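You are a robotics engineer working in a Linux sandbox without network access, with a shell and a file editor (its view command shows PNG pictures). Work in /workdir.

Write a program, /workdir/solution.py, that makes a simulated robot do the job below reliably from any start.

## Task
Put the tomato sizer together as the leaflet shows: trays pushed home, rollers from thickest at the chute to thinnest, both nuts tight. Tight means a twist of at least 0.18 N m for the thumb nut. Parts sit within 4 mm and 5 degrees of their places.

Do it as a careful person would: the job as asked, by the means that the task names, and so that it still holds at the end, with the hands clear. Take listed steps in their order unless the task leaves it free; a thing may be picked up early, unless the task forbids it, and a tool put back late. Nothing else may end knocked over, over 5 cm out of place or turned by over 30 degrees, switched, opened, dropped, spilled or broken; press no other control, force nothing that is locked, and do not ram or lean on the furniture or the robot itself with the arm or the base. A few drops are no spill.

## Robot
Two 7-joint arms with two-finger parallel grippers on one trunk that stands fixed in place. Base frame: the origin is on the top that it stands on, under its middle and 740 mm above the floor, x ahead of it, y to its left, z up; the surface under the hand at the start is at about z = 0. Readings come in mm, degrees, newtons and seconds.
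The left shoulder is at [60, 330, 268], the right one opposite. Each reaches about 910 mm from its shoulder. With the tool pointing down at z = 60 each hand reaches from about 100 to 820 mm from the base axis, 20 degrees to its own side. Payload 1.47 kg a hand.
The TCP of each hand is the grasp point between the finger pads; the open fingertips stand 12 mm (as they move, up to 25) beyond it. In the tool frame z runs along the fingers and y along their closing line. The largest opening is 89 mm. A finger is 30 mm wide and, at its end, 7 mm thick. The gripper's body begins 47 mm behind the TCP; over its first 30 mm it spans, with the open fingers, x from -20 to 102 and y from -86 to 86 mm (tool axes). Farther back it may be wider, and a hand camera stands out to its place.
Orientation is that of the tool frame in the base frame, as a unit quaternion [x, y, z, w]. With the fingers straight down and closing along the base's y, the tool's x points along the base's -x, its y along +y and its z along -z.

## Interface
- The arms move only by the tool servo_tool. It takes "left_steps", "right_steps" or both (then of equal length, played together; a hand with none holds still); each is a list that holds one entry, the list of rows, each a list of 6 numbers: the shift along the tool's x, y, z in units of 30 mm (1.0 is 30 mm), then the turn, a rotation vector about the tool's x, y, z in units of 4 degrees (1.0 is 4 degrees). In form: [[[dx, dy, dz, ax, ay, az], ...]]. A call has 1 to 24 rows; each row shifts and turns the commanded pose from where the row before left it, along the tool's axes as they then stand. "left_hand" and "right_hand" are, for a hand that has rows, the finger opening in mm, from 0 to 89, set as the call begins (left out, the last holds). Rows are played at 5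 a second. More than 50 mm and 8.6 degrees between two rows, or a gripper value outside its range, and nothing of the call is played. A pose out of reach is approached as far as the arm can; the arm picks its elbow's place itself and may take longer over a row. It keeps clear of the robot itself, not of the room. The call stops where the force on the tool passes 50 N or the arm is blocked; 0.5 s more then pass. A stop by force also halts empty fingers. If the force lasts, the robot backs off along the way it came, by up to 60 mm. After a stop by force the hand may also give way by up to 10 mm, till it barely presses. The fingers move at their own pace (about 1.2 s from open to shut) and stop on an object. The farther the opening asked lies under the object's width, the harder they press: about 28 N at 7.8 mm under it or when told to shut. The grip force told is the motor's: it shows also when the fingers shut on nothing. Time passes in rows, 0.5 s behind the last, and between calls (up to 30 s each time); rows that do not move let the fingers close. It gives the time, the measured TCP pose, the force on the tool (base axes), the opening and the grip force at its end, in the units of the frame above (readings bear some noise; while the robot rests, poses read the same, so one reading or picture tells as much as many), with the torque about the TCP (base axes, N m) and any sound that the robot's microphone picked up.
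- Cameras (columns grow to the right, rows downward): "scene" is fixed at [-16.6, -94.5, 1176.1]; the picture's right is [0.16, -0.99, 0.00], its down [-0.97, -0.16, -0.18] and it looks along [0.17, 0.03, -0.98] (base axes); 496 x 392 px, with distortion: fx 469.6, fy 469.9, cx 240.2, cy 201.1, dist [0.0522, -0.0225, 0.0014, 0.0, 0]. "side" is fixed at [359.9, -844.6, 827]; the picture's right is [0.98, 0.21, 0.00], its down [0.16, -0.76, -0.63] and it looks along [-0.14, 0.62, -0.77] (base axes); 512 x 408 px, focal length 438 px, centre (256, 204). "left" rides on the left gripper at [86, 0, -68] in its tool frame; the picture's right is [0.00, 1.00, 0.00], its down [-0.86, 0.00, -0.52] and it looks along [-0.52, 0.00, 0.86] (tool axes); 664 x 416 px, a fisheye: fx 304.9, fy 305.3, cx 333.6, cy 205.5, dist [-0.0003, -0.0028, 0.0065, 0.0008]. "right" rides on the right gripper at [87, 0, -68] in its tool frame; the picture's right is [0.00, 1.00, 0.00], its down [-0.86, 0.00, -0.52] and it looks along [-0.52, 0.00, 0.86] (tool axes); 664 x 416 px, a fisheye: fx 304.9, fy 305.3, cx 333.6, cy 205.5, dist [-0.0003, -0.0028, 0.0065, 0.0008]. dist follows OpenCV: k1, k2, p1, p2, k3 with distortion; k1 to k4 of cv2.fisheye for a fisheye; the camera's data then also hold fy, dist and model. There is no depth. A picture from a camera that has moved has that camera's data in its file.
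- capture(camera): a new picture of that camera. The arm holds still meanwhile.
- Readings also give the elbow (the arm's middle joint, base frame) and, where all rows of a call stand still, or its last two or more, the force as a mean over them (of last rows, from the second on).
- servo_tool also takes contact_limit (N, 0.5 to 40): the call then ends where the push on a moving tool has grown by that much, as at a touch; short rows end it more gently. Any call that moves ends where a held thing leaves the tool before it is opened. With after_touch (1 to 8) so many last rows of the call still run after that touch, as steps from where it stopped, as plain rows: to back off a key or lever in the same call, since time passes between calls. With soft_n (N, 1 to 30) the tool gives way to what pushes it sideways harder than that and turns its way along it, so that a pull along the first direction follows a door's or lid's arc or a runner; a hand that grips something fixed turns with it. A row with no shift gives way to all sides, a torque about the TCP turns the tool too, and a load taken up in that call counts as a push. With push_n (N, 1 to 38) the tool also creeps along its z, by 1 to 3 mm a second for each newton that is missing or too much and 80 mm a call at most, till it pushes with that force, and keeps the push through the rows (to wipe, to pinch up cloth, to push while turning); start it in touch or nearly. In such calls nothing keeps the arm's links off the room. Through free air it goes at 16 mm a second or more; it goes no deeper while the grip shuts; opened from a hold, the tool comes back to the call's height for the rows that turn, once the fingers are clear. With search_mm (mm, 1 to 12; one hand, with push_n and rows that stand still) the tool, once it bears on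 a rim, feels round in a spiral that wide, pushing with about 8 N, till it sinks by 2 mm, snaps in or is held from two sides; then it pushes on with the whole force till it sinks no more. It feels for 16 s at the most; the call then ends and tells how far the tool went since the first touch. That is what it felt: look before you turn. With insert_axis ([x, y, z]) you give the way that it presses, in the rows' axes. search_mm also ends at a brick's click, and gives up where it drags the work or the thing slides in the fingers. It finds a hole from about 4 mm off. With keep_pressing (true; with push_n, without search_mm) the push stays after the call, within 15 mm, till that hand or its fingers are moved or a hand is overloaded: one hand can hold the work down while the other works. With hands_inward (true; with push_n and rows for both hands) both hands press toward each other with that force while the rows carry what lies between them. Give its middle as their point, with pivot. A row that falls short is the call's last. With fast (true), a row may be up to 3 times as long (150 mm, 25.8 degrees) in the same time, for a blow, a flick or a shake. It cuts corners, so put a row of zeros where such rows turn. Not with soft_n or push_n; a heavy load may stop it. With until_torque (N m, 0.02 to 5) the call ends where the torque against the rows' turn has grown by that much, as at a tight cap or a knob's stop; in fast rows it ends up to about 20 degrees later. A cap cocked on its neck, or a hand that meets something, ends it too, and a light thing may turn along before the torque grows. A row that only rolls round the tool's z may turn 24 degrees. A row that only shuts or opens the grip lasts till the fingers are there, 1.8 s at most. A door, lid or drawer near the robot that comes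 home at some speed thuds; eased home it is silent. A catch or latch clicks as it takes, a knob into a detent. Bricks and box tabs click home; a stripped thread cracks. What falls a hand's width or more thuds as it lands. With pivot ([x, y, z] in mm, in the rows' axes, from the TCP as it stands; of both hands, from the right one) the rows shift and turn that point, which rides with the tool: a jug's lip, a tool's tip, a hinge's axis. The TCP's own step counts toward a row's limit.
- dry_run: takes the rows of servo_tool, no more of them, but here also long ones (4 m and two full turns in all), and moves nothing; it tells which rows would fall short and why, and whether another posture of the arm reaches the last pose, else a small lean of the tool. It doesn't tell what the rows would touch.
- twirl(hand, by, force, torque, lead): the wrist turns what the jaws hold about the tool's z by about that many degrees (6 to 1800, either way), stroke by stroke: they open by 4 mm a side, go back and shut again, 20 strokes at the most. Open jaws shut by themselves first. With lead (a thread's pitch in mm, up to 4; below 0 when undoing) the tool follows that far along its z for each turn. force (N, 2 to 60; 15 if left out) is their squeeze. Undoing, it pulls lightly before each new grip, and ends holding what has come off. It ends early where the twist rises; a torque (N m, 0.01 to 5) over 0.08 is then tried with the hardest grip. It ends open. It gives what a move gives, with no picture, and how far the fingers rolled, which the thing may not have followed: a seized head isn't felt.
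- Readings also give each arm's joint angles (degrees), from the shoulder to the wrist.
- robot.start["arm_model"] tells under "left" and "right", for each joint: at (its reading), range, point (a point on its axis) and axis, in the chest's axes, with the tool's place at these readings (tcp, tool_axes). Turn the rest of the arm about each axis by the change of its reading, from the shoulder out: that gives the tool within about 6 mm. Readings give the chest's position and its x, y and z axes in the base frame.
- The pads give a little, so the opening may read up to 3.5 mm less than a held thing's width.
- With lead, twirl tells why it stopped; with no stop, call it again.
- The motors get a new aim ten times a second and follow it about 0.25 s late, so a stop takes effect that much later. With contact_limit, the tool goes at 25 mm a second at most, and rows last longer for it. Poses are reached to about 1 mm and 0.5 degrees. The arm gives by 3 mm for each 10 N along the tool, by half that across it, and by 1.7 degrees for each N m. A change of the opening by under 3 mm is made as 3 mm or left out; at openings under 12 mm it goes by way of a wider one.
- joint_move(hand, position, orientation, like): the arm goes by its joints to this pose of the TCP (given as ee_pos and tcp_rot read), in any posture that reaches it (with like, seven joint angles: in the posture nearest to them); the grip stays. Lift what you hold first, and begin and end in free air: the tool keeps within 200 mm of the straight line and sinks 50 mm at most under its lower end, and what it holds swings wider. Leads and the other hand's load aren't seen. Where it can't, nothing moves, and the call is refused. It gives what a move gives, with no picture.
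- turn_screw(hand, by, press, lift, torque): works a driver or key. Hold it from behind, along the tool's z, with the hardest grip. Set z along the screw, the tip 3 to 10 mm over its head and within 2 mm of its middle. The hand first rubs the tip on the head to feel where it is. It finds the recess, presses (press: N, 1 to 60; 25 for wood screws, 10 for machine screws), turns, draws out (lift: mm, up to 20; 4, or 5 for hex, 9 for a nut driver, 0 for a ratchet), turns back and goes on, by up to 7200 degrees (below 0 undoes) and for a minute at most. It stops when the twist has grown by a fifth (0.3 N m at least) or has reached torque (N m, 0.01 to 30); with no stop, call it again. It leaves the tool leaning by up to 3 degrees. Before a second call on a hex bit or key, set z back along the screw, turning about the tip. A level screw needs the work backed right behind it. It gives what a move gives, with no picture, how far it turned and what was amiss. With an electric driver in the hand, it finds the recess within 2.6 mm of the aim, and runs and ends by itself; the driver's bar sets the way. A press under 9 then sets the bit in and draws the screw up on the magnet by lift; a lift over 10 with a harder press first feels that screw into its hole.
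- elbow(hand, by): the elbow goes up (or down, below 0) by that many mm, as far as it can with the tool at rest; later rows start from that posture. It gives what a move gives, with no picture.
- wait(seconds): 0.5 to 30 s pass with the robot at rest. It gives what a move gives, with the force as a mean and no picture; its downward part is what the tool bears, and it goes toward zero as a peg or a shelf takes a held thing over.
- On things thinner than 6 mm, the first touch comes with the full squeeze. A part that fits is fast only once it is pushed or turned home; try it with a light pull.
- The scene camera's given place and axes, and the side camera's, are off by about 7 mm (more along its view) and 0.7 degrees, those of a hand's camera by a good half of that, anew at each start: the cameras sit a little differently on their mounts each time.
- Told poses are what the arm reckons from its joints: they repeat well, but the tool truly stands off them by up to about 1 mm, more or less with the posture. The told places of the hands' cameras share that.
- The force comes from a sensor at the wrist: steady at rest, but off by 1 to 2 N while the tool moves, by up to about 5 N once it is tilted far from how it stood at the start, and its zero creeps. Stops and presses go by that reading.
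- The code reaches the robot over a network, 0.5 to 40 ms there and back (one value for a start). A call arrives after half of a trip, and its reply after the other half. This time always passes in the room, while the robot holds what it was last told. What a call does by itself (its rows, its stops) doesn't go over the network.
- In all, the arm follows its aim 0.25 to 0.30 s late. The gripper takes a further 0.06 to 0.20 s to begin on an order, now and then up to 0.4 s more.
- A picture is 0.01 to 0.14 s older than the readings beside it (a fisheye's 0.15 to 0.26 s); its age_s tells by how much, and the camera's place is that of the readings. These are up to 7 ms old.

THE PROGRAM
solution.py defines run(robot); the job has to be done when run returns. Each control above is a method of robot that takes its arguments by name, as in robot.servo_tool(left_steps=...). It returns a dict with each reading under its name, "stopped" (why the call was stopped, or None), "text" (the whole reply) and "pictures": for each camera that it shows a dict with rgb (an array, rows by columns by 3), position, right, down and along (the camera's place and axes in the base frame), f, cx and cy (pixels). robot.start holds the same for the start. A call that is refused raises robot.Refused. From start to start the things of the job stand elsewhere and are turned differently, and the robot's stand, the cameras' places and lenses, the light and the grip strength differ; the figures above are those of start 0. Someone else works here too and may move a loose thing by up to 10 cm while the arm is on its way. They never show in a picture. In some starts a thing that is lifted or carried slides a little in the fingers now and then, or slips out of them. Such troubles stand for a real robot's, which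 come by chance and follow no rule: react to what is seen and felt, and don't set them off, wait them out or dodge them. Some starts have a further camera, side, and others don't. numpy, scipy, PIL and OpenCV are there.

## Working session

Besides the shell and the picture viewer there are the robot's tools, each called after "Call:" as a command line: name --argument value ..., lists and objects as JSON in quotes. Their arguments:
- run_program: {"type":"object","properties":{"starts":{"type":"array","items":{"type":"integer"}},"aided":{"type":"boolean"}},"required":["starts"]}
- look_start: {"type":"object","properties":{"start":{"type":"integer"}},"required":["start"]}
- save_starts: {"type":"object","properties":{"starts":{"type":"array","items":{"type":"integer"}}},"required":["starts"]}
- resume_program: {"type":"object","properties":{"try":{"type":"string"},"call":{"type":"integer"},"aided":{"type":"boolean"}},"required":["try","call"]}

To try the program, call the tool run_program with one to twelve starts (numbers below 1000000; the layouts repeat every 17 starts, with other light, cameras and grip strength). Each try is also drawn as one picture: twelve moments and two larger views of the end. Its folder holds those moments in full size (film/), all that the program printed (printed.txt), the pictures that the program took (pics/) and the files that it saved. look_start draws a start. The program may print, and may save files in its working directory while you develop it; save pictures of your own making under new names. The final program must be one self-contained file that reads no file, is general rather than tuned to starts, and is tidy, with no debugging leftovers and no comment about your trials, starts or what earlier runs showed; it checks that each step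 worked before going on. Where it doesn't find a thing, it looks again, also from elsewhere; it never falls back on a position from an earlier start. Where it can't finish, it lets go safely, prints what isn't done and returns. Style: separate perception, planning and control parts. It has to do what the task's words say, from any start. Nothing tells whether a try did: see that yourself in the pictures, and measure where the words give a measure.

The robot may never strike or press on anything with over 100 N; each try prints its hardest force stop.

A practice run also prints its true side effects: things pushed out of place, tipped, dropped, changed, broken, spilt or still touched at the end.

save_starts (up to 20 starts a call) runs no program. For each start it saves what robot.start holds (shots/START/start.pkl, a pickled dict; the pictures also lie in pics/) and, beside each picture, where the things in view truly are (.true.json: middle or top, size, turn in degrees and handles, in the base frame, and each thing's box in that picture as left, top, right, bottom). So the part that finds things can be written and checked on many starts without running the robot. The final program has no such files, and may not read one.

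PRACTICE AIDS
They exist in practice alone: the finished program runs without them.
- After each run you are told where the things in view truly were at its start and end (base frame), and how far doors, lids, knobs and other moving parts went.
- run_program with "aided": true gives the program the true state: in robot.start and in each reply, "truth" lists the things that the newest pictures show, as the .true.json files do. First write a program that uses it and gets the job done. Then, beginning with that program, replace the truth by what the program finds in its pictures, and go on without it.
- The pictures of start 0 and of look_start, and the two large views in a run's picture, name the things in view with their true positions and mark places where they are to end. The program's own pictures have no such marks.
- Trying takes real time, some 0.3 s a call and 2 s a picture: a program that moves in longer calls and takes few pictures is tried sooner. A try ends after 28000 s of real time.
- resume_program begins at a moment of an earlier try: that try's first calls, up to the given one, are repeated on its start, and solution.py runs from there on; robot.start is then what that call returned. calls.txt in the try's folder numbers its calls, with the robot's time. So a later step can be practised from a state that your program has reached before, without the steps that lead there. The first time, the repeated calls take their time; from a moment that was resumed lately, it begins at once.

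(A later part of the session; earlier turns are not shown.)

```bash
cd /workdir && cat src/a_base.py src/b_models.py
```

```text
"""Assembles the tomato sizer: trays, rollers, keeper bars, thumb nuts.

Units are mm, degrees and newtons. Poses are 4 x 4 matrices in the base frame.
The file has four parts: geometry and models, perception, planning, control.
"""
import collections
import functools
import heapq
import itertools
import re
from dataclasses import dataclass

import cv2
import numpy as np
from scipy import ndimage
from scipy.spatial.transform import Rotation


# =============================================================================
# Geometry
# =============================================================================

def shift(x=0.0, y=0.0, z=0.0):
    pose = np.eye(4)
    pose[:3, 3] = x, y, z
    return pose


def turn(x=0.0, y=0.0, z=0.0):
    """Rotation given as a rotation vector in degrees."""
    pose = np.eye(4)
    pose[:3, :3] = Rotation.from_rotvec([x, y, z], degrees=True).as_matrix()
    return pose


def step(six):
    return shift(*six[:3]) @ turn(*six[3:])


def six_of(pose):
    return np.r_[pose[:3, 3], Rotation.from_matrix(pose[:3, :3]).as_rotvec(degrees=True)]


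def inverse(pose):
    result = np.eye(4)
    result[:3, :3] = pose[:3, :3].T
    result[:3, 3] = -pose[:3, :3].T @ pose[:3, 3]
    return result


def apply(pose, points):
    return np.asarray(points, float) @ pose[:3, :3].T + pose[:3, 3]


def unit(vectors):
    return vectors / np.maximum(np.linalg.norm(vectors, axis=-1, keepdims=True), 1e-9)


def wrap(angle, period=360.0):
    return (angle + period / 2) % period - period / 2


def bearing(vector):
    return float(np.degrees(np.arctan2(vector[1], vector[0])))


def distance(a, b):
    """Level distance between the origins of two poses."""
    return float(np.linalg.norm(a[:2, 3] - b[:2, 3]))


def slant(pose, axis=2):
    """Angle between one axis of a pose and the vertical."""
    return float(np.degrees(np.arccos(np.clip(pose[2, axis], -1, 1))))


def alike(pose, others, within):
    """How many of some other poses are within that many mm and a few degrees of a pose."""
    return sum((np.abs(six_of(inverse(other) @ pose)) < [within] * 3 + [6] * 3).all() for other in others)


def about(point, rotation):
    return shift(*point) @ rotation @ shift(*-point)


def level_axes(origin, y_axis):
    """Axes with the given y and a level x."""
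    axes, x_axis = shift(*origin), unit(np.cross(y_axis, [0, 0, 1]))
    axes[:3, :3] = np.c_[x_axis, y_axis, np.cross(x_axis, y_axis)]
    return axes


DOWN = turn(y=180)


def hand_pose(position, yaw=0.0, pitch=0.0):
    """Fingers down, the camera looking along yaw; pitch swings the fingers that way."""
    return shift(*position) @ turn(z=yaw) @ turn(y=-pitch) @ DOWN


def yaw_and_lean(tool):
    """Splits a tool's orientation into turn(z=yaw) @ turn(*lean) @ DOWN."""
    x, y, z, w = Rotation.from_matrix((tool @ DOWN)[:3, :3]).as_quat()
    yaw = wrap(2 * np.degrees(np.arctan2(z, w)))
    return yaw, six_of(turn(z=-yaw) @ tool @ DOWN)[3:5]


def line(start, end, length, angle=8.0):
    """Poses along the straight way from start to end, the start left out."""
    change = six_of(inverse(start) @ end)
    count = max(1, int(np.ceil(max(np.linalg.norm(change[:3]) / length,
                                   np.linalg.norm(change[3:]) / angle))))
    return [start @ step(change * (k + 1) / count) for k in range(count)]


def path(corners, length):
    """Poses along the straight ways from corner to corner, the first left out."""
    return [pose for start, end in zip(corners, corners[1:]) for pose in line(start, end, length)]


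# =============================================================================
# Models
# =============================================================================
# The sizer's own axes: origin on the table between the studs, x from the front
# wall to the back wall, y toward the chute. A part's own axes: x along it, z up,
# origin in the middle of its underside (of a roller: on its axis).

WALL_INNER, WALL_OUTER, WALL_HALF, WALL_TOP = 44.0, 60.0, 125.0, 78.0
PLATE_TOP, RAIL_TOP, LINTEL, BAY_EDGE = 4.0, 12.0, 40.0, 86.0
NOTCHES, NOTCH_HALF, AXLE_HEIGHT = (84.0, 28.0, -28.0, -84.0), 6.9, 70.0
BAYS, RAILS = (58.0, 0.0, -58.0), (87.0, 29.0, -29.0, -87.0)
STUD_X, STUD_TOP, PIN_Y, PIN_TOP = 52.0, 98.0, 110.0, 86.0
TRAY_HALF, TAB_END, ROLLER_HALF, BAR_HEIGHT, NUT_HEIGHT = 53.0, 81.0, 42.0, 12.0, 17.0
RACK_HEIGHT = 30.0
HUES = {"red": (0, 10), "orange": (21, 9), "yellow": (45, 12), "green": (136, 22), "blue": (220, 16)}


def box(x, y, z):
    return np.array([sorted(x), sorted(y), sorted(z)], float).T


def box_points(bounds, spacing):
    """Points on the faces of a box."""
    counts = np.ceil((bounds[1] - bounds[0]) / spacing).astype(int) + 1
    grid = np.array(list(itertools.product(*map(np.linspace, bounds[0], bounds[1], counts))))
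    return grid[(np.isclose(grid, bounds[0]) | np.isclose(grid, bounds[1])).any(axis=1)]


def crossing(eye, points, boxes, margin=0.3):
    """Where the rays from eye (0) through points (1) enter and leave each box."""
    rays = points - eye
    rays = np.where(np.abs(rays) < 1e-9, 1e-9, rays)[:, None]
    near, far = (boxes[:, 0] + margin - eye) / rays, (boxes[:, 1] - margin - eye) / rays
    return np.minimum(near, far).max(axis=2), np.maximum(near, far).min(axis=2)


def distances(points, solids, enough):
    """The distance from each point to the nearest solid; below zero inside one."""
    flat = points.reshape(-1, 3)
    result = np.full(len(flat), float(enough))
    for pose, boxes in solids:
        local = apply(inverse(pose), flat)
        near = ((local > boxes.min(axis=(0, 1)) - enough) & (local < boxes.max(axis=(0, 1)) + enough)).all(axis=1)
        if near.any():
            beyond = np.maximum(boxes[:, :1] - local[near], local[near] - boxes[:, 1:])
            each = np.linalg.norm(beyond.clip(0), axis=2) + beyond.max(axis=2).clip(None, 0)
            result[near] = np.minimum(result[near], each.min(axis=0))
    return result.reshape(points.shape[:-1])


def clearances(points, solids, enough=9.0):
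    """How near some points come to each of the solids."""
    return np.array([distances(points, [solid], enough).min() for solid in solids] + [enough])


def edge(start, end, spacing, *vectors):
    """Samples of a straight edge: rows of point, direction and the given vectors."""
    start, end = np.array(start, float), np.array(end, float)
    count = max(1, round(np.linalg.norm(end - start) / spacing))
    return [[start + (end - start) * (k + 0.5) / count, unit(end - start), *vectors]
            for k in range(count)]


def prism(section, low, high, spacing, pose=np.eye(4)):
    """Edge samples of an upright convex prism, with the normals of the two faces at each."""
    rows, up = [], np.array([0.0, 0.0, 1.0])
    following = np.roll(section, -1, axis=0)
    normals = unit(np.cross(np.c_[following - section, np.zeros(len(section))], up))
    for k, (a, b) in enumerate(zip(section, following)):
        rows += edge([*a, low], [*b, low], spacing, normals[k], -up)
        rows += edge([*a, high], [*b, high], spacing, normals[k], up)
        rows += edge([*a, low], [*a, high], spacing, normals[k], normals[k - 1])
    return np.array(rows) @ pose[:3, :3].T + np.array([1, 0, 0, 0])[:, None] * pose[:3, 3]


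def circle(radius, count=40):
    angles = np.linspace(0, 2 * np.pi, count, endpoint=False)
    return radius * np.c_[np.cos(angles), np.sin(angles)]


def rectangle(x, y):
    return np.array([[x[0], y[0]], [x[1], y[0]], [x[1], y[1]], [x[0], y[1]]], float)


def rounded(half_x, half_y, radius):
    arc = circle(radius, 12) @ turn(z=15)[:2, :2].T
    return arc + np.sign(arc) * [half_x - radius, half_y - radius]


class Wireframe:
    """Fixed edges, each with the direction toward its brighter side."""

    def __init__(self, rows, boxes=()):
        self.points, self.along, self.brighter = np.array(rows, float).reshape(-1, 3, 3).transpose(1, 0, 2)
        self.boxes = np.array(boxes).reshape(-1, 2, 3)

    def edges(self, eye):
        enter, leave = crossing(eye, self.points, self.boxes)
        keep = ~((enter < leave) & (enter < 1) & (leave > 0)).any(axis=1)
        return self.points[keep], self.along[keep], self.brighter[keep]


def bore(x, radius, height):
    """Wireframe rows for the rims of an upright hole through a part."""
    return [[(x + radius * c, radius * s, z), (-s, c, 0), (c, s, 0)] for c, s in circle(1.0, 20) for z in (0, height)]


def pierces(eye, points, piece):
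    """Which of the rays from eye through points meet a prism."""
    normals = np.unique(piece[:, 2:].reshape(-1, 3).round(4), axis=0)
    room = (piece[:, 0] @ normals.T).max(axis=0) + 0.3 - normals @ eye
    pace = (points - eye) @ normals.T + 1e-9
    return np.where(pace < 0, room / pace, 0).max(axis=1) < np.where(pace > 0, room / pace, np.inf).min(axis=1)


@dataclass(eq=False)
class Kind:
    """A loose part: its prisms and marks for seeing it, its boxes for keeping clear of it.

    sides are the turns by which it can lie on the table, the right way up first.
    """
    name: str
    family: str
    colour: str
    body: np.ndarray
    pieces: list
    boxes: list
    marks: list
    sides: tuple

    def __post_init__(self):
        self.boxes, self.marks = np.array(self.boxes), Wireframe(self.marks, [self.body])
        self.middle, self.size = self.body.mean(axis=0), np.ptp(self.body, axis=0)
        self.points = np.vstack([box_points(bounds, 8) for bounds in self.boxes])
        self.sides = [self.laid(turn(*angles)) for angles in self.sides]

    def laid(self, pose):
        """The pose shifted so that the part touches the table with its middle over the origin."""
        return shift(*-apply(pose, self.middle)[:2], -apply(pose, self.points)[:, 2].min()) @ pose

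    def settled(self, pose):
        """The pose in which the part lies on the table on the side that is most nearly down."""
        up = pose[2, :3]
        if self is NUT and abs(up[2]) < 0.65:
            side = unit(up * [1, 1, 0])
        else:
            side = max((side[2, :3] for side in self.sides), key=up.dot)
        axis = np.cross(pose[:3, :3] @ side, [0, 0, 1])
        angle = np.degrees(np.arctan2(np.linalg.norm(axis), side @ up))
        return shift(*apply(pose, self.middle)[:2]) @ self.laid(turn(*unit(axis) * angle) @ pose)

    def edges(self, eye):
        """The outline seen from eye: points, directions, and directions into the part."""
        rows = []
        for piece in self.pieces:
            sight = eye - piece[:, 0]
            outline = piece[(piece[:, 2] * sight).sum(axis=1) * (piece[:, 3] * sight).sum(axis=1) < 0]
            for other in self.pieces:
                if other is not piece:
                    outline = outline[~pierces(eye, outline[:, 0], other)]
            rows.append(outline)
        points, along, first, second = np.vstack(rows).transpose(1, 0, 2)
        return points, along, -(first + second)


def steps_round(radius):
    """Half sides of three rectangles that together fill a circle."""
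    return radius * np.array([[1, 0.33], [0.76, 0.76], [0.33, 1]])


def tray_kind(colour):
    body = box((-TRAY_HALF, TRAY_HALF), (-25, 25), (0, 34))
    pieces = [prism(rounded(TRAY_HALF, 24.8, 4.6), 3.5, 34, 4), prism(rounded(TRAY_HALF - 3, 21.8, 3), 0.3, 4, 4),
              prism(rectangle((1 - TAB_END, -TRAY_HALF), (-4.5, 4.5)), 12, 32, 3)]
    rim = [row for s in (-1, 1) for row in edge((-45, s * 22.3, 34), (45, s * 22.3, 34), 6, (0, s, 0))
           + edge((s * 50.3, -18, 34), (s * 50.3, 18, 34), 6, (s, 0, 0))]
    return Kind(f"{colour} tray", "tray", colour, body, pieces, [body, box((-TAB_END, -TRAY_HALF), (-5, 5), (12, 32))],
                rim, ((0, 0, 0), (90, 0, 0), (-90, 0, 0), (180, 0, 0)))


def roller_kind(name, radius):
    length = -ROLLER_HALF, ROLLER_HALF
    piece = prism(circle(radius - 0.15), 0.5 - ROLLER_HALF, ROLLER_HALF - 0.5, 4, turn(y=90))
    return Kind(f"{name} roller", "roller", "blue", box(length, (-radius, radius), (-radius, radius)), [piece],
                [box(length, (-y, y), (-z, z)) for y, z in steps_round(radius)] + AXLES, [], ((0, 0, 0),))


def bar_kind():
    body = box((-125, 125), (-8, 8), (0, BAR_HEIGHT))
    holes = bore(0, 3.6, BAR_HEIGHT) + bore(PIN_Y, 3.2, BAR_HEIGHT) + bore(-PIN_Y, 3.2, BAR_HEIGHT)
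    return Kind("keeper bar", "bar", "orange", body, [prism(rectangle((-124.6, 124.6), (-7.9, 7.9)), 0.4, BAR_HEIGHT, 3)],
                [body], holes, ((0, 0, 0), (90, 0, 0), (-90, 0, 0)))


def nut_kind():
    pieces = [prism(circle(13.4), 5.2, 16.8, 3), prism(circle(7.9, 24), 0.2, 5.2, 3)]
    boxes = [box((-x, x), (-y, y), (5, NUT_HEIGHT)) for x, y in steps_round(13.5)] + [box((-7, 7), (-7, 7), (0, 5))]
    return Kind("thumb nut", "nut", "black", box((-13.5, 13.5), (-13.5, 13.5), (0, NUT_HEIGHT)), pieces, boxes,
                bore(0, 4.0, NUT_HEIGHT), ((0, 0, 0), (180, 0, 0)))


TRAY_SHELL = np.array([box((-TRAY_HALF, TRAY_HALF), (-25, 25), (0, 3)), box((-TAB_END, -TRAY_HALF), (-5, 5), (12, 32))]
                      + [box((s * 50, s * TRAY_HALF), (-25, 25), (0, 34)) for s in (-1, 1)]
                      + [box((-TRAY_HALF, TRAY_HALF), (s * 22, s * 25), (0, 34)) for s in (-1, 1)])
AXLES = [box((s * ROLLER_HALF, s * 62), (-4, 4), (-4, 4)) for s in (-1, 1)]
TRAYS = [tray_kind(colour) for colour in ("green", "yellow", "red")]
ROLLERS = [roller_kind(*entry) for entry in (("thickest", 20.0), ("thick", 17.0), ("thin", 14.0), ("thinnest", 11.0))]
BAR, NUT = bar_kind(), nut_kind()
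COLOUR_GROUPS = [[kind] for kind in TRAYS] + [ROLLERS, [BAR], [NUT]]


def wall_tops():
    """The stretches in y of the flat wall tops between the notches."""
    ends = sorted([-WALL_HALF, WALL_HALF] + [y + s * NOTCH_HALF for y in NOTCHES for s in (-1, 1)])
    return list(zip(ends[::2], ends[1::2]))


CHUTE = [box((-28, 28), (142, 148), (PLATE_TOP, 95)), box((-42, 42), (127, 144), (81, 94)),
         box((-42, 42), (144, 160), (90, 104)), box((-42, 42), (160, 176), (100, 113))]
CHUTE += [box((s * 40, s * 43), y, z) for s in (-1, 1)
          for y, z in (((124, 150), (84, 117)), ((150, 177), (97, 134)))]
WALLS = [box((s * WALL_INNER, s * WALL_OUTER), (-WALL_HALF, WALL_HALF), (PLATE_TOP, WALL_TOP))
         for s in (-1, 1)]
POSTS = [box((s * STUD_X - 3, s * STUD_X + 3), (y - 3, y + 3), (WALL_TOP, top))
         for s in (-1, 1) for y, top in ((-PIN_Y, PIN_TOP), (0, STUD_TOP), (PIN_Y, PIN_TOP))]
SIZER_BOXES = np.array(CHUTE + WALLS + POSTS + [box((-85, 70), (-158, 158), (0, PLATE_TOP))])
SHELTERS = np.array([box((-WALL_OUTER, -WALL_INNER), (-BAY_EDGE, BAY_EDGE), (0, LINTEL)), box((-43, 43), (124, 177), (0, 80))])
UPRIGHTS = np.array([CHUTE[0], WALLS[1], box((-WALL_OUTER, -WALL_INNER), (-BAY_EDGE, BAY_EDGE), (LINTEL, WALL_TOP))]
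                    + [box((-WALL_OUTER, -WALL_INNER), (s * BAY_EDGE, s * WALL_HALF), (0, WALL_TOP)) for s in (-1, 1)])
RACK_BOXES = np.array([box((s * 44, s * 54), (-110, 110), (0, RACK_HEIGHT + 4)) for s in (-1, 1)]
                      + [box((-60, 60), (-110, 110), (0, 5))])


def sizer_wireframe(covers=()):
    """The sizer's edges; covers are the boxes of the parts that are on it."""
    x_axis, y_axis, z_axis = np.eye(3)
    rows, boxes = [], CHUTE + list(covers)
    for s in (-1, 1):
        inner, outer = s * WALL_INNER, s * WALL_OUTER
        boxes.append(box((inner, outer), (-WALL_HALF, WALL_HALF), (PLATE_TOP, AXLE_HEIGHT - 4)))
        for low, high in wall_tops():
            rows += edge((inner, low + 2, WALL_TOP), (inner, high - 2, WALL_TOP), 6, s * x_axis)
            rows += edge((outer, low + 2, WALL_TOP), (outer, high - 2, WALL_TOP), 6, -s * x_axis)
            rows += edge((inner + 2 * s, low, WALL_TOP), (outer - 2 * s, low, WALL_TOP), 4, y_axis)
            rows += edge((inner + 2 * s, high, WALL_TOP), (outer - 2 * s, high, WALL_TOP), 4, -y_axis)
            boxes.append(box((inner, outer), (low, high), (PLATE_TOP, WALL_TOP)))
        rows += edge((-WALL_OUTER, s * BAY_EDGE, PLATE_TOP + 3), (-WALL_OUTER, s * BAY_EDGE, LINTEL - 2),
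                     4, s * y_axis)
        for y in RAILS:
            rows += edge((-40, y + 3 * s, RAIL_TOP), (40, y + 3 * s, RAIL_TOP), 10, -s * y_axis)
    rows += edge((-WALL_OUTER, -BAY_EDGE + 4, LINTEL), (-WALL_OUTER, BAY_EDGE - 4, LINTEL), 6, z_axis)
    rows += edge((WALL_INNER, -120, PLATE_TOP), (WALL_INNER, 120, PLATE_TOP), 12, z_axis)
    return Wireframe(rows, boxes)


SURROUNDINGS = np.array([box((350, 450), (-900, 900), (0, 900)), box((-450, 350), (-900, -570), (0, 50)),
                         box((-450, 350), (530, 1500), (0, 100)), box((60, 350), (530, 1500), (0, 280))])
SHEET = shift(z=6) @ turn(y=30)
SHEET_BOXES = np.array([box((0, 45), (-210, 210), (0, 297)), box((45, 140), (-210, 210), (70, 190))])


def leaflet_wireframe(spacing):
    """The outline of the leaflet in the axes of its sheet, which leans back on a stand."""
    _, y_axis, z_axis = np.eye(3)
    return Wireframe(edge((0, -205, 0), (0, 205, 0), spacing, z_axis)
                     + edge((0, -205, 297), (0, 205, 297), spacing, -z_axis)
                     + edge((0, -210, 5), (0, -210, 292), spacing, y_axis)
                     + edge((0, 210, 5), (0, 210, 292), spacing, -y_axis))


HAND_CAMERA = shift(86.7, 0, -68) @ turn(z=90) @ turn(x=-31.14)


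def tip_reach(gap):
    """How far the fingertips stand beyond the TCP at an opening."""
    return float(np.interp(gap, [0, 10, 28, 40, 60, 75, 89], [24.2, 25.0, 24.9, 24.0, 21.1, 17.4, 12.2]))


def gripper_boxes(gap):
    """The gripper in its tool axes: fingers, links, body, camera."""
    half, tip, knee, boxes = gap / 2, tip_reach(gap), 57 + 0.33 * gap, []
    for s in (-1, 1):
        boxes += [box((-15, 15), (s * half, s * (half + 7)), (tip - 8, tip)),
                  box((-15, 15), (s * half, s * (half + 13.6)), (tip - 41, tip - 8)),
                  box((-14, 14), (s * half * 0.9, s * (half + 21)), (tip - 52, tip - 41)),
                  box((-10, 10), (s * half * 0.8, s * (half + knee + 17) / 2), (tip - 64, tip - 48)),
                  box((-8, 8), (s * 30, s * knee), (tip - 100, tip - 60))]
    return boxes + [box((-22, 22), (-54, 54), (-100, -49)), box((-38, 38), (-52, 52), (-200, -100)),
                    box((-60, -34), (-22, 22), (-124, -77)), box((74, 109), (-16, 16), (-101, -58)),
                    box((34, 80), (-6, 6), (-128, -88))]


def finger_wireframe(gap):
    """The outline of the wide open fingers as the hand's own camera sees it."""
    x_axis, y_axis, z_axis = np.eye(3)
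    rows = []
    for s in (-1, 1):
        pad = s * gap / 2
        rows += edge((-14.4, pad, -22), (-14.4, pad, 6), 2, -x_axis)
        rows += edge((-10, pad, 10.45), (10, pad, 10.45), 2, z_axis)
        rows += edge((15, pad + s * 2.6, 10.5), (15, pad + s * 6, 10.5), 0.6, z_axis)
        rows += edge((15, pad + s * 7.6, -3), (15, pad + s * 7.6, 9), 1.5, s * y_axis)
    return Wireframe(rows)


@dataclass(eq=False)
class Seat:
    """Where a part belongs, in the sizer's axes."""
    name: str
    kind: Kind
    home: np.ndarray


SIDES = (("back", STUD_X), ("front", -STUD_X))
STEPS = [
    [Seat(kind.name, kind, shift(WALL_INNER - TRAY_HALF, y, PLATE_TOP)) for kind, y in zip(TRAYS, BAYS)],
    [Seat(kind.name, kind, shift(0, y, AXLE_HEIGHT)) for kind, y in zip(ROLLERS, NOTCHES)],
    [Seat(f"{side} keeper bar", BAR, shift(x, 0, WALL_TOP) @ turn(z=90)) for side, x in SIDES],
    [Seat(f"{side} thumb nut", NUT, shift(x, 0, WALL_TOP + BAR_HEIGHT)) for side, x in SIDES],
]
SEATS = [seat for seats in STEPS for seat in seats]
```

```bash
cd /workdir && sed -n 1,330p src/c_see.py
```

```text
# =============================================================================
# Perception
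# =============================================================================

class View:
    """One picture and its camera. A hand camera rides at mount on the tool."""

    def __init__(self, picture, tool=None, gap=None, mount=None):
        self.picture, self.tool, self.gap, self.mount = picture, tool, gap, mount
        if tool is None:
            self.pose = shift(*picture["position"])
            axes = np.array([picture["right"], picture["down"], picture["along"]], float).T
            self.pose[:3, :3] = Rotation.from_matrix(axes).as_matrix()
        else:
            self.pose = tool @ mount
        self.focal = np.array([picture["f"], picture.get("fy", picture["f"])])
        self.centre = np.array([picture["cx"], picture["cy"]])
        rgb = picture["rgb"].astype(np.float32)
        plain = rgb[(rgb.min(axis=2) > 30) & (rgb.max(axis=2) < 240)]
        self.rgb = cv2.GaussianBlur(rgb / np.median(plain / plain.mean(axis=1)[:, None], axis=0), (0, 0), 0.7)
        self.grey = self.rgb.mean(axis=2)
        self.level = float(np.median(plain))
        self.hsv = cv2.cvtColor(self.rgb, cv2.COLOR_RGB2HSV)
        self._cache = {}

    def pixels(self, points):
        """Projects points that are given in the camera's axes."""
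        k = self.picture.get("dist")
        if self.picture.get("model") == "fisheye":
            radius = np.maximum(np.linalg.norm(points[..., :2], axis=-1), 1e-9)
            t = np.minimum(np.arctan2(radius, points[..., 2]), 1.5)
            bent = t * (1 + k[0] * t ** 2 + k[1] * t ** 4 + k[2] * t ** 6 + k[3] * t ** 8)
            return self.centre + self.focal * points[..., :2] * (bent / radius)[..., None]
        flat = points[..., :2] / np.maximum(points[..., 2:], 1e-3)
        if k is not None:
            r2 = np.minimum((flat ** 2).sum(axis=-1, keepdims=True), 1.0)
            flat = flat * (1 + k[0] * r2 + k[1] * r2 ** 2)
        return self.centre + self.focal * flat

    def project(self, points):
        return self.pixels(apply(inverse(self.pose), points))

    def rays(self, pixels):
        """Lines of sight in base axes, leaving the small lens distortion aside."""
        flat = (pixels - self.centre) / self.focal
        if self.picture.get("model") == "fisheye":
            angle = np.linalg.norm(flat, axis=-1, keepdims=True)
            return np.c_[unit(flat) * np.sin(angle), np.cos(angle)] @ self.pose[:3, :3].T
        return unit(np.c_[flat, np.ones(len(flat))]) @ self.pose[:3, :3].T

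    def scale(self, point):
        """Pixels per mm at a point."""
        return self.focal[0] / np.linalg.norm(point - self.pose[:3, 3])

    @staticmethod
    def sample(image, pixels):
        """Image values at a two-dimensional array of pixel positions; zero outside."""
        return cv2.remap(image, pixels.astype(np.float32), None, cv2.INTER_LINEAR)

    def plan(self, image, grid):
        """The image as it falls on the points of a level grid."""
        return self.sample(image, self.project(grid))

    def usable(self, fingers=False):
        """1 where the picture shows the room: inside the lens's circle and not on the gripper."""
        if ("usable", fingers) not in self._cache:
            mask = np.zeros(self.grey.shape, np.float32)
            mask[3:-3, 3:-3] = 1
            if self.tool is not None:
                rows, columns = np.indices(mask.shape)
                mask[np.hypot(columns - self.centre[0], rows - self.centre[1]) > 1.08 * self.focal[0]] = 0
                if not fingers:
                    for bounds in gripper_boxes(self.gap)[:-4]:
                        corners = self.project(apply(self.tool, box_points(bounds, 25)))
                        hull = cv2.convexHull(np.round(corners).astype(np.int32))
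                        cv2.fillConvexPoly(mask, hull, 0)
                    mask = cv2.erode(mask, np.ones((5, 5)))
            self._cache["usable", fingers] = mask
        return self._cache["usable", fingers]

    def mask(self, colour):
        """1 where the picture has that colour."""
        if colour not in self._cache:
            hue, saturation, value = cv2.split(self.hsv)
            if colour == "black":
                around = cv2.blur(cv2.morphologyEx(self.grey, cv2.MORPH_CLOSE, np.ones((101, 101))), (31, 31))
                found = (value < 0.55 * np.minimum(around, 1.15 * self.level)) & (saturation < 0.4)
            else:
                middle, spread = HUES[colour]
                found = (np.abs(wrap(hue - middle)) < spread) & (saturation > 0.36) & (value * saturation > 9)
            self._cache[colour] = found.astype(np.float32)
        return self._cache[colour]

    def channel(self, colour):
        """An image that steps up from the background onto a thing of that colour."""
        if colour is None:
            return self.grey
        if colour == "black":
            return -self.hsv[..., 2]
        pure = cv2.cvtColor(np.float32([[[HUES[colour][0], 1, 1]]]), cv2.COLOR_HSV2RGB)[0, 0]
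        return self.rgb @ unit(pure - pure.mean())


@dataclass
class Term:
    """A model seen in a view. place maps the unknowns to its pose in the camera's axes."""
    view: View
    model: object
    place: object
    colour: str = None
    fingers: bool = False

    def match(self, unknowns, reach):
        """Looks across each model edge for the nearest clear edge in the picture."""
        view, pose = self.view, self.place(unknowns)
        points, along, inward = self.model.edges(inverse(pose)[:3, 3])
        spot = view.pixels(apply(pose, points))
        tangent = unit(view.pixels(apply(pose, points + 0.2 * along)) - spot)
        normal = tangent[:, ::-1] * [1, -1]
        normal *= np.sign(((view.pixels(apply(pose, points + 0.2 * inward)) - spot) * normal).sum(axis=1))[:, None]
        self.expected, self.shown = 0, 0.0
        self.points, self.spot, self.normal, self.weight = points[:0], spot[:0], normal[:0], np.zeros(0)
        if not len(points):
            return
        seen = view.sample(view.usable(self.fingers), spot[:, None])[:, 0] > 0.99
        self.expected, self.shown = int(seen.sum()), float(seen.mean())
        if not seen.any():
            return
        points, spot, tangent, normal = points[seen], spot[seen], tangent[seen], normal[seen]
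        offsets = np.arange(-reach - 1.5, reach + 1.6, 0.5)
        across = spot[:, None] + offsets[:, None] * normal[:, None]
        image = view.channel(self.colour)
        profile = sum(view.sample(image, across + k * tangent[:, None]) for k in (-1, 0, 1)) / 3
        slope = (profile[:, 4:] - profile[:, :-4]) / 2
        offsets, across = offsets[2:-2], across[:, 2:-2]
        score = slope * np.exp(-offsets ** 2 / (6 * reach ** 2))
        score[:, 1:-1] *= (slope[:, 1:-1] >= slope[:, 2:]) & (slope[:, 1:-1] >= slope[:, :-2])
        if self.colour in HUES:
            mask, inside, outside = view.mask(self.colour), across + 2.5 * normal[:, None], across - 3.0 * normal[:, None]
            score *= view.sample(mask, inside) > 0.5
            score *= (view.sample(mask, outside) < 0.5) | (view.sample(image, outside) < 0.25 * view.sample(image, inside))
        if not self.fingers:
            score *= view.sample(view.usable(), across) > 0.99
        best, rows = score[:, 1:-1].argmax(axis=1) + 1, np.arange(len(points))
        before, peak, after = (slope[rows, best + k] for k in (-1, 0, 1))
        offset = offsets[best] + 0.25 * np.clip((after - before) / np.maximum(2 * peak - before - after, 1e-6), -1, 1)
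        found = score[rows, best] > 1.5
        self.points, self.normal = points[found], normal[found]
        self.spot = (spot + offset[:, None] * normal)[found]
        self.weight = np.minimum(peak[found] / 7, 1.0)

    def errors(self, unknowns):
        spot = self.view.pixels(apply(self.place(unknowns), self.points))
        return ((spot - self.spot) * self.normal).sum(axis=1)

    def support(self, unknowns, tolerance=1.3):
        """The share of the visible edges that the picture confirms."""
        return float((np.abs(self.errors(unknowns)) < tolerance).sum() / max(self.expected, 8))


def fit(terms, spread, reaches):
    """Robust least squares on edge distances; spread is each unknown's prior deviation."""
    spread = np.array(spread, float)
    unknowns, free = np.zeros(len(spread)), np.flatnonzero(spread)
    prior = np.diag(spread[free] ** -2)
    nudges = 1e-3 * np.eye(len(spread))[free]

    def errors(values):
        return np.concatenate([term.errors(values) for term in terms])

    for reach in reaches:
        for term in terms:
            term.match(unknowns, reach)
        trust = np.concatenate([term.weight for term in terms]) ** 2
        now = errors(unknowns)
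        slopes = np.array([errors(unknowns + nudge) - now for nudge in nudges]).T / 1e-3
        for _ in range(3):
            weighted = slopes.T * trust / (1 + (3 * now / reach) ** 2)
            change = np.linalg.solve(weighted @ slopes + prior, weighted @ now + prior @ unknowns[free])
            unknowns[free] -= change
            now = now - slopes @ change
    return unknowns


def level_grid(x, y, z, cell):
    """Points of a level grid; rows run along x, columns along y."""
    xs, ys = np.meshgrid(np.arange(*x, cell), np.arange(*y, cell), indexing="ij")
    return np.dstack([xs, ys, np.full(xs.shape, float(z))])


def gradient(image):
    image = cv2.GaussianBlur(image, (0, 0), 0.7)
    return np.dstack([cv2.Sobel(image, -1, 1, 0), cv2.Sobel(image, -1, 0, 1)]) / 8


def find_sizer(view):
    """The rough pose of the sizer, told by its notched wall tops, and a score from 0 to 1."""
    grid = level_grid((50, 750), (-850, 850), WALL_TOP + 2, 2.0)
    slopes = gradient(np.log(view.plan(view.rgb.min(axis=2), grid) + 10))
    slopes /= np.linalg.norm(slopes, axis=2, keepdims=True) + 0.02
    patch = level_grid((-100, 101), (-150, 151), 0, 2.0)
    best = 0.0, None
    for yaw in range(-30, 31, 2):
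        x, y, _ = np.moveaxis(apply(turn(z=-yaw), patch), 2, 0)
        inside = np.minimum(np.minimum(abs(x) - WALL_INNER, WALL_OUTER - abs(x)), WALL_HALF - abs(y))
        inside = np.minimum(inside, np.abs(y[..., None] - NOTCHES).min(axis=2) - NOTCH_HALF)
        template = gradient(np.clip(inside / 2 + 0.5, 0, 1).astype(np.float32))
        template /= np.linalg.norm(template, axis=2).sum()
        _, score, _, (column, row) = cv2.minMaxLoc(cv2.matchTemplate(slopes, template, cv2.TM_CCORR))
        if score > best[0]:
            best = score, shift(*(grid[row, column] - patch[0, 0])[:2]) @ turn(z=yaw)
    return best


def scan(views, model, poses, offsets, width, fingers=False):
    """Tries a wireframe at each pose and offset. Gives the pose with the clearest edges."""
    best = -np.inf, None
    for pose in poses:
        points = apply(pose, model.points) + offsets[:, None]
        across = width * model.brighter @ pose[:3, :3].T
        score = 0
        for view, camera in views:
            bright, dark = (view.pixels(apply(inverse(camera), points + s * across)) for s in (1, -1))
            rise = np.log((view.sample(view.grey, bright) + 8) / (view.sample(view.grey, dark) + 8))
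            seen = view.sample(view.usable(fingers), bright) * view.sample(view.usable(fingers), dark)
            score = score + (np.tanh(rise / (0.8 if fingers else 0.1)) * seen).mean(axis=1)
        if score.max() > best[0]:
            best = score.max(), shift(*offsets[score.argmax()]) @ pose
    return best[1]


def mount_by_fingers(views):
    """Where a hand's camera sits on the tool, told by the outline of the open fingers."""
    model = finger_wireframe(views[0].gap)
    offsets = np.array(list(itertools.product(np.arange(-12, 12.1, 1.5), np.arange(-9, 9.1, 1.0),
                                              np.arange(-15, 15.1, 1.5))))
    tool = scan([(view, HAND_CAMERA) for view in views], model, [np.eye(4)], offsets, 1.2, fingers=True)
    mount = inverse(tool) @ HAND_CAMERA
    terms = [Term(view, model, lambda x: inverse(mount @ step(x)), fingers=True) for view in views]
    return mount @ step(fit(terms, [3, 3, 3, 0.3, 0.3, 0.3], (4, 3, 2)))


def calibrate(views, sizer, covers=()):
    """Fits the camera's mount and the sizer's pose to some views of one hand. Gives both and the support."""
    mount, frame, fingers = views[0].mount, sizer_wireframe(covers), finger_wireframe(views[0].gap)

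    def frame_in(view, k):
        def place(x):
            slack = x[12 + 6 * k:18 + 6 * k]
            camera = shift(*slack[:3]) @ view.tool @ mount @ step(x[6:12]) @ turn(*slack[3:])
            return inverse(camera) @ sizer @ step(x[:6])
        return place

    terms = [Term(view, frame, frame_in(view, k)) for k, view in enumerate(views)]
    own = [Term(view, fingers, lambda x: inverse(mount @ step(x[6:12])), fingers=True) for view in views]
    spread = [12, 12, 1, 0, 0, 2] + [2, 2, 2, 0.5, 0.5, 0.5] + [0.3, 0.3, 0.3, 0.07, 0.07, 0.07] * len(views)
    x = fit(terms + own, spread, (9, 6, 4, 3, 2, 2))
    return mount @ step(x[6:12]), sizer @ step(x[:6]), np.mean([term.support(x) for term in terms])


def find_leaflet(view, sizer):
    """The pose of the leaflet's sheet behind the sizer, or None."""
    offsets = level_grid((70, 260), (-140, 141), 0, 4.0).reshape(-1, 3) @ sizer[:3, :3].T
    poses = [sizer @ turn(z=yaw) @ SHEET for yaw in range(-20, 21, 2)]
    foot = scan([(view, view.pose)], leaflet_wireframe(25), poses, offsets, 4.0) @ inverse(SHEET)
    term = Term(view, leaflet_wireframe(8), lambda x: inverse(view.pose) @ foot @ step(x) @ SHEET)
    x = fit([term], [5, 5, 0, 0, 0, 2], (5, 3, 2))
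    return foot @ step(x) @ SHEET if term.support(x, 2.0) > 0.45 else None


@dataclass(eq=False)
class Thing:
    """A part at a pose, with the shares of its outline and of its marks that pictures confirmed."""
    kind: Kind
    pose: np.ndarray
    support: float = 1.0
    marked: float = 0.5
    shown: float = 1.0
    quality: float = 0.0

    @property
    def middle(self):
        return apply(self.pose, self.kind.middle)

    @property
    def ends(self):
        return apply(self.pose, self.kind.middle + np.outer([-0.5, 0.5], [self.kind.size[0], 0, 0]))

    @property
    def points(self):
        return apply(self.pose, self.kind.points)

    @property
    def solid(self):
        return self.pose, self.kind.boxes

    @property
    def lowest(self):
        return self.points[:, 2].min()

    @property
    def merit(self):
        return self.support + (0.8 if self.kind is BAR else 0.4) * self.marked

    @property
    def laid_out(self):
        """Whether it lies so that it can go straight to its seat."""
        return slant(self.pose) < 20 if self.kind.family == "roller" else slant(self.pose) < 4 and self.lowest < 1

    def overlaps(self, other):
        return (np.abs(apply(inverse(self.pose), other.middle) - self.kind.middle) < self.kind.size / 2).all()


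def hidden(eye, points, solids):
    """Which points lie behind one of the solids, which are pairs of a pose and boxes."""
    result = np.zeros(len(points), bool)
    for pose, boxes in solids:
        local = inverse(pose)
        enter, leave = crossing(apply(local, eye), apply(local, points), boxes)
        result |= ((enter < leave) & (enter < 1) & (leave > 0)).any(axis=1)
    return result


@dataclass
class Cover:
    """What keeps a part from being seen: solids that may stand before it, and those of its own colour."""
    solids: list
    alike: list
```

```bash
cd /workdir && sed -n 330,643p src/c_see.py
```

```text
    alike: list

    def hides(self, eye, points):
        return hidden(eye, points, self.solids)

    def confuses(self, eye, points):
        return hidden(eye, eye + 3 * (points - eye), self.alike)


@dataclass
class Exposed:
    """The edges of a model at a pose that can be seen in spite of a cover."""
    model: object
    pose: np.ndarray
    cover: Cover

    def edges(self, eye):
        points, along, inward = self.model.edges(eye)
        sight = apply(self.pose, eye), apply(self.pose, points)
        keep = ~self.cover.hides(*sight) & ~self.cover.confuses(*sight)
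        return points[keep], along[keep], inward[keep]


def refit(views, thing, reach, cover=Cover([], []), spread=(20, 20, 0, 0, 0, 15), axes=None):
    """Fits a part that lies within reach (mm) of where it is thought to be.

    spread tells how far it may shift and turn in the given axes (else level ones at its middle).
    Of several views, each may point a little amiss.
    """
    kind, axes = thing.kind, shift(*thing.middle) if axes is None else axes
    if kind.family == "roller":
        cover = Cover(cover.solids + [(thing.pose, np.array(AXLES))], cover.alike)
    if kind is NUT and abs(thing.pose[2, 2]) > 0.99:
        spread = (*spread[:5], 0)
    own, scale = inverse(axes) @ thing.pose, np.mean([view.scale(thing.middle) for view in views])
    widest, tolerance = max(reach * scale, 3.0), max(1.0, 0.7 * scale)

    def seen_from(view, k):
        toward = inverse(view.pose) @ axes
        return lambda x: turn(*x[6 + 2 * k:8 + 2 * k]) @ toward @ step(x[:6]) @ own

    def terms(model, colour):
        return [Term(view, Exposed(model, thing.pose, cover), seen_from(view, k), colour) for k, view in enumerate(views)]

    def support(group):
        expected = [term.expected for term in group]
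        return np.dot([term.support(x, tolerance) for term in group], expected) / max(sum(expected), 1)

    outlines, marks = terms(kind, kind.colour), terms(kind.marks, None)
    slack = [0.03 * (len(views) > 1)] * 2 * len(views)
    x = fit(outlines + marks * int(scale > 1.1 and kind.family != "tray"), [*spread, *slack],
            np.geomspace(widest, 2.0, 3 + int(np.log2(widest))))
    for term in marks:
        term.match(x, 2.0)
    steepness = -unit(thing.middle - views[0].pose[:3, 3])[2]
    return Thing(kind, axes @ step(x[:6]) @ own, support(outlines),
                 support(marks) if sum(term.expected for term in marks) > 6 else 0.5,
                 max(term.shown for term in outlines), support(outlines) ** 2 * steepness * np.sqrt(scale))


def find_in_hand(view, thing, cover, lifted):
    """Fits a held part. Still on its ground it may lie off centre; lifted it may have sunk or tilted."""
    axes = level_axes(apply(view.tool, [0, 0, 17]), view.tool[:3, 1])
    if lifted:
        spread = {"nut": (0, 0.2, 5, 0, 0, 0), "bar": (0, 0.2, 5, 0, 5, 0.3)}.get(thing.kind.family, (1, 0.2, 5, 0, 5, 0.3))
        starts = [shift(z=z) @ turn(y=tilt * spread[4]) for z, tilt in ((0, 0), (-5, 0), (-3, 1.5), (-3, -1.5))]
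    else:
        spread, starts = (5, 0.2, 0, 0, 0, 0.3), [shift(x=x) for x in (0, 6, -6)]
    fits = [refit([view], Thing(thing.kind, axes @ start @ inverse(axes) @ thing.pose), 4, cover, spread, axes)
            for start in starts]
    return max(fits, key=lambda fitted: fitted.merit + 0.05 * (fitted is fits[0]))


def patches(view, colour, height):
    """Patches of a colour, taken to lie at that height: pose along the patch, length, width."""
    mask = cv2.morphologyEx((view.mask(colour) * view.usable()).astype(np.uint8), cv2.MORPH_OPEN, np.ones((3, 3)))
    eye = view.pose[:3, 3]
    for contour in cv2.findContours(mask, cv2.RETR_EXTERNAL, cv2.CHAIN_APPROX_NONE)[0]:
        rays = view.rays(contour[:, 0].astype(float))
        if len(rays) < 14 or rays[:, 2].max() > -0.25:
            continue
        outline = eye + rays * (height - eye[2]) / rays[:, 2:]
        centre, (length, width), heading = cv2.minAreaRect(outline[:, :2].astype(np.float32))
        if length < width:
            length, width, heading = width, length, heading + 90
        yield shift(*centre) @ turn(z=heading), length, width


def identify(view, kinds, place, length, width, racked):
    """The part, of one of these kinds and the right way up, that a patch shows whole; else None."""
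    fits = []
    for kind in kinds:
        low, high = kind.boxes.min(axis=(0, 1)), kind.boxes.max(axis=(0, 1))
        tab = low[0] + high[0]
        if 0.85 * (kind.size[0] - tab) < length < 1.2 * (kind.size[0] - tab) + 25 and -0.4 < width / kind.size[1] - 1 < 2:
            for heading in (0, 180) if tab else (0,):
                pose = place @ turn(z=heading) @ shift(x=-tab / 2) @ (shift(z=RACK_HEIGHT) if racked else kind.sides[0])
                walls = [(pose @ shift(z=-RACK_HEIGHT), RACK_BOXES[:2])] if racked else []
                fits.append(refit([view], Thing(kind, pose), 12, Cover(walls, [])))
    best = max(fits, key=lambda thing: thing.merit, default=None)
    return best if best and best.support > 0.72 and best.shown > 0.75 else None


class Carving:
    """The room round a place, in cells: where several views show a colour, and where they rule it out."""
    CELL = 4.0

    def __init__(self, views, colour, near, cover):
        self.corner = np.r_[near[:2] - 180, -6.0]
        cells = np.moveaxis(np.indices((91, 91, 40)), 0, 3) * self.CELL + self.corner
        flat = cells.reshape(len(cells), -1, 3)
        shown = np.array([view.plan(view.mask(colour), flat).ravel() > 0.5 for view in views])
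        clear = np.array([view.plan(view.usable(), flat).ravel() > 0.99 for view in views])
        points, fresh = flat.reshape(-1, 3), shown & clear
        wanted = np.flatnonzero(fresh.any(axis=0))
        for k, view in enumerate(views):
            clear[k, wanted] &= ~cover.hides(view.pose[:3, 3], points[wanted])
            fresh[k, wanted] &= clear[k, wanted] & ~cover.confuses(view.pose[:3, 3], points[wanted])
        empty = ((clear & ~shown).any(axis=0) | (points[:, 2] < 0)).reshape(cells.shape[:3])
        filled = (fresh.sum(axis=0) >= 2).reshape(empty.shape) & ~empty
        self.field = ndimage.gaussian_filter(filled - ndimage.distance_transform_edt(empty).clip(0, 8) / 2, 0.7)
        self.sights = [(view.pose[:3, 3], seen.reshape(empty.shape)) for view, seen in zip(views, fresh)]
        labels, _ = ndimage.label(ndimage.binary_dilation(filled))
        sizes = np.bincount(labels[filled], minlength=1)
        self.cells, self.lumps = cells, [filled & (labels == label) for label in np.argsort(-sizes)[:4] if sizes[label] > 25]

    def bounds(self, lump):
        """Planes through the cameras that touch a lump from all sides, as outward normals and offsets."""
        planes = []
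        for eye, seen in self.sights:
            if (lump & seen).sum() > 10:
                rays = unit(self.cells[lump & seen] - eye)
                ahead = unit(rays.mean(axis=0))
                for side in apply(level_axes([0, 0, 0], ahead), np.insert(circle(1.0, 8), 1, 0, axis=1)):
                    normal = unit(side - ahead * np.percentile(rays @ side / (rays @ ahead), 99))
                    planes.append([*normal, normal @ eye])
        return np.array(planes).reshape(-1, 4)

    def best_pose(self, kind, lump):
        """The pose in which a part stays inside a lump and reaches its bounds, by a narrowing random search."""
        chance, planes = np.random.default_rng(0), self.bounds(lump)
        points = (kind.points - kind.middle)[chance.permutation(len(kind.points))[:150]]
        places, turns = chance.choice(self.cells[lump], 2000), Rotation.random(2000, 0)
        for scatter in np.geomspace(15, 1, 14):
            spots = places[:, None] + points @ turns.as_matrix().transpose(0, 2, 1)
            inside = ndimage.map_coordinates(self.field, np.moveaxis((spots - self.corner) / self.CELL, 2, 0), order=1, cval=-1)
            short = (planes[:, 3] - (spots @ planes[:, :3].T).max(axis=1)).clip(0, 20)
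            order = np.argsort(short.sum(axis=1) / 150 - inside.clip(None, 0.4).mean(axis=1))
            pose = shift(*places[order[0]]) @ turn(*turns[order[0]].as_rotvec(degrees=True))
            kept, noise = np.tile(order[:80], 10), chance.normal(0, scatter, (2, 800, 3)) * (np.arange(800) >= 80)[:, None]
            places, turns = places[kept] + 0.6 * noise[0], Rotation.from_rotvec(noise[1], degrees=True) * turns[kept]
        return pose @ shift(*-kind.middle)


def tidy_pose(kind, pose):
    """Of the poses that look the same, the most upright; a round part gets a level y."""
    up = pose[2, :3]
    angles = {"roller": (-bearing(up[:0:-1]), 0, 0), "nut": (0, 0, bearing(up)), "bar": (180 * (up[2] < 0), 0, 0)}
    return pose @ about(kind.middle, turn(*angles.get(kind.family, (0, 0, 0))))


def resting_fits(views, kind, rough, cover):
    """Fits of a part that start from a rough pose and end with it lying on something, each with a bonus."""
    variants = {"tray": [turn(z=z) @ turn(x=x) for z in (0, 180) for x in (0, 90, 180, 270)],
                "bar": [turn(x=x) for x in (0, 45, 90, 135)], "roller": [np.eye(4)],
                "nut": [turn(z=z) @ turn(x=x) for x, z in ((0, 0), (180, 0), (90, 0), (90, 90), (90, 180), (90, 270))]}
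    for variant in variants[kind.family]:
        thing = Thing(kind, rough @ about(kind.middle, variant))
        for reach in (7, 3):
            thing = refit(views, thing, reach, cover, (8, 8, 8, 12, 12, 12))
        thing.pose = tidy_pose(kind, thing.pose)
        flat = Thing(kind, kind.settled(thing.pose))
        raised = thing.middle[2] - flat.middle[2]
        if abs(raised) < 5:
            yield 0.08, refit(views, flat, 3, cover)
        room = clearances(thing.points, cover.solids).min()
        if raised > (3 if kind is BAR else 1) and thing.lowest > -3 and room < 6 and (room > -5 or kind is not NUT):
            yield 0.0, thing


def exposure(view, thing, cover):
    """The share of a part's outline that a view can show in spite of a cover."""
    eye = apply(inverse(thing.pose), view.pose[:3, 3])
    return len(Exposed(thing.kind, thing.pose, cover).edges(eye)[0]) / len(thing.kind.edges(eye)[0])


def locate(views, kind, near, cover):
    """A part that may lie anywhere near a place and any way up, from several views; else None."""
    carving, found = Carving(views, kind.colour, near, cover), []
    for lump in carving.lumps:
        rough = carving.best_pose(kind, lump)
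        fits = list(resting_fits(views, kind, rough, cover))
        _, best = max(fits, key=lambda entry: entry[0] + entry[1].merit, default=(0, None))
        if best: dbg('  locate', kind.name, len(views), lump.sum(), apply(rough, kind.middle), best.middle, round(slant(best.pose)), round(best.lowest, 1), round(best.support, 2), round(best.marked, 2), round(best.shown, 2), [round(exposure(v, best, cover), 2) for v in views], sorted({(round(float(b + t.merit), 2), round(slant(t.pose))) for b, t in fits})[::-1][:4])  # DEV
        if (best and best.support > (0.75 if kind is NUT else 0.5) and best.shown > 0.3
                and sum(exposure(view, best, cover) for view in views) > 0.6):
            best.quality = np.inf
            found.append(best)
            if best.support > 0.8:
                break
    return max(found, key=lambda thing: thing.merit, default=None)


class Scene:
    """What is known of the table: the sizer, the leaflet, the rack and the parts.

    upset holds the colours of which a part has fallen; one view doesn't tell how these lie.
    """
    WORK_AREA = box((-470, 340), (-560, 510), (-50, 200))
    MAST = np.eye(4), np.array([box((-50, 50), (-50, 50), (0, 1000))])
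    UNSEEN = np.array([box((90, 350), (-260, 260), (0, 130)), box((160, 350), (-260, 260), (130, 270))])

    def __init__(self, shoulders):
        self.sizer = self.leaflet = self.rack = None
        self.loose, self.fitted, self.hints, self.upset = [], {}, [], set()
        self.rack_filled = 0
        self.columns = [(shift(*at), np.array([box((-55, 55), (-55, 55), (0, 400))])) for at in shoulders]

    def fixtures(self):
        """Until the leaflet has been seen, all the room behind the sizer counts as taken."""
        leaflet = (self.sizer, self.UNSEEN) if self.leaflet is None else (self.leaflet, SHEET_BOXES)
        solids = [self.MAST, (self.sizer, SIZER_BOXES), (self.sizer, SURROUNDINGS), leaflet, (self.rack, RACK_BOXES)]
        return [solid for solid in solids if solid[0] is not None]

    def things(self, without=None):
        return [thing for thing in self.loose + list(self.fitted.values()) if thing is not without]

    def solids(self, without=None):
        return self.fixtures() + [thing.solid for thing in self.things(without)]

    def cover(self, colour, without=None):
        alike = [(thing.pose, thing.kind.boxes + [[-2.5], [2.5]]) for thing in self.things(without)
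                 if thing.kind.colour == colour]
        alike += [(self.leaflet, SHEET_BOXES), (self.rack if colour == "black" else None, RACK_BOXES)]
        return Cover([solid for solid in self.solids(without) + self.columns if solid[1] is not self.UNSEEN],
                     [solid for solid in alike if solid[0] is not None])

    def within(self, point):
        local = apply(inverse(self.sizer), point)
        return (self.WORK_AREA[0] < local).all() and (local < self.WORK_AREA[1]).all()

    def known(self, kind):
        return [thing for thing in self.loose if thing.kind is kind]

    def missing(self, kind):
        return sum(seat.kind is kind for seat in SEATS) > sum(thing.kind is kind for thing in self.things())

    def forget(self, thing):
        self.loose = [other for other in self.loose if other is not thing]

    def hint(self, kind, point):
        self.hints.insert(0, (kind.colour, shift(*point[:2]), kind.size[0] * kind.size[1]))

    def gone(self, view, thing):
        """Whether the view shows the place of a thing without it."""
        eye = view.pose[:3, 3]
        outline = apply(thing.pose, thing.kind.edges(apply(inverse(thing.pose), eye))[0])
        points = 0.7 * outline + 0.3 * thing.middle
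        pixels = view.project(points)[:, None]
        seen = view.sample(view.usable(), pixels)[:, 0] > 0.99
        seen &= ~self.cover(thing.kind.colour, thing).hides(eye, points)
        return (unit(thing.middle - eye)[2] < -0.5 and seen.mean() > 0.6
                and view.sample(view.mask(thing.kind.colour), pixels)[seen].mean() < 0.2)

    def notice(self, view):
        """Takes over what a view shows of the loose parts. Patches that it can't name become hints."""
        eye, close = view.pose[:3, 3], view.tool is not None
        self.loose = [thing for thing in self.loose if not (close and self.gone(view, thing))]
        for kinds in COLOUR_GROUPS:
            colour, kinds = kinds[0].colour, [kind for kind in kinds if self.missing(kind) or self.known(kind)]
            explained = [solid for solid in [(self.leaflet, SHEET_BOXES)] if self.leaflet is not None]
            explained += [(thing.pose, thing.kind.boxes + [[-4], [4]]) for thing in self.fitted.values()
                          if thing.kind.colour == colour]
            for place, length, width in patches(view, colour, kinds[0].size[2] / 2) if kinds else ():
                centre = apply(place, [0, 0, kinds[0].size[2] / 2])
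                if not self.within(centre) or hidden(eye, centre[None], explained)[0]:
                    continue
                thing = close and colour not in self.upset and identify(view, kinds, place, length, width, self.racked(kinds, centre))
                if thing:
                    self.add(thing)
                elif width > 0.4 * kinds[-1].size[1] and length < 1.5 * kinds[0].size[0] + 60:
                    self.hints.append((colour, place, length * width))
        self.find_rack()

    def racked(self, kinds, point):
        """Whether a part seen at a point is to be taken as a roller in the rack."""
        return kinds[0].family == "roller" and (
            self.rack_filled < len(ROLLERS) or (np.abs(apply(inverse(self.rack), point)[:2]) < [45, 125]).all())

    def add(self, thing):
        """Takes a part over, unless it is known better already or would have to lie inside the sizer."""
        single = thing.kind.family in ("tray", "roller")
        rivals = [old for old in self.loose if old.kind.colour == thing.kind.colour
                  and (old.overlaps(thing) or single and old.kind is thing.kind)]
        inside = (np.abs(apply(inverse(self.sizer), thing.middle)[:2]) < [WALL_OUTER, WALL_HALF]).all()
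        if thing.quality == np.inf or not inside and all(thing.quality > old.quality or not old.overlaps(thing) for old in rivals):
            self.loose = [old for old in self.loose if old not in rivals] + [thing]

    def leads(self, kind):
        """Places where an unnamed patch of a part's colour was seen, the likeliest first."""
        area = kind.size[0] * kind.size[1]
        hints = sorted((hint for hint in self.hints if hint[0] == kind.colour),
                       key=lambda hint: abs(np.log(hint[2] / area)))
        taken = [shift(*thing.middle) for thing in self.things() if thing.kind.colour == kind.colour]
        for _, place, _ in hints:
            if all(distance(place, other) > 20 for other in taken):
                yield place[:3, 3]

    def find_rack(self):
        racked = [thing for thing in self.loose
                  if thing.kind.family == "roller" and abs(thing.pose[2, 3] - RACK_HEIGHT) < 2]
        if len(racked) >= max(self.rack_filled, 1) and "blue" not in self.upset:
            centre = np.mean([thing.pose[:2, 3] for thing in racked], axis=0)
            self.rack, self.rack_filled = shift(*centre) @ turn(z=bearing(racked[0].pose[:, 0])), len(racked)
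```

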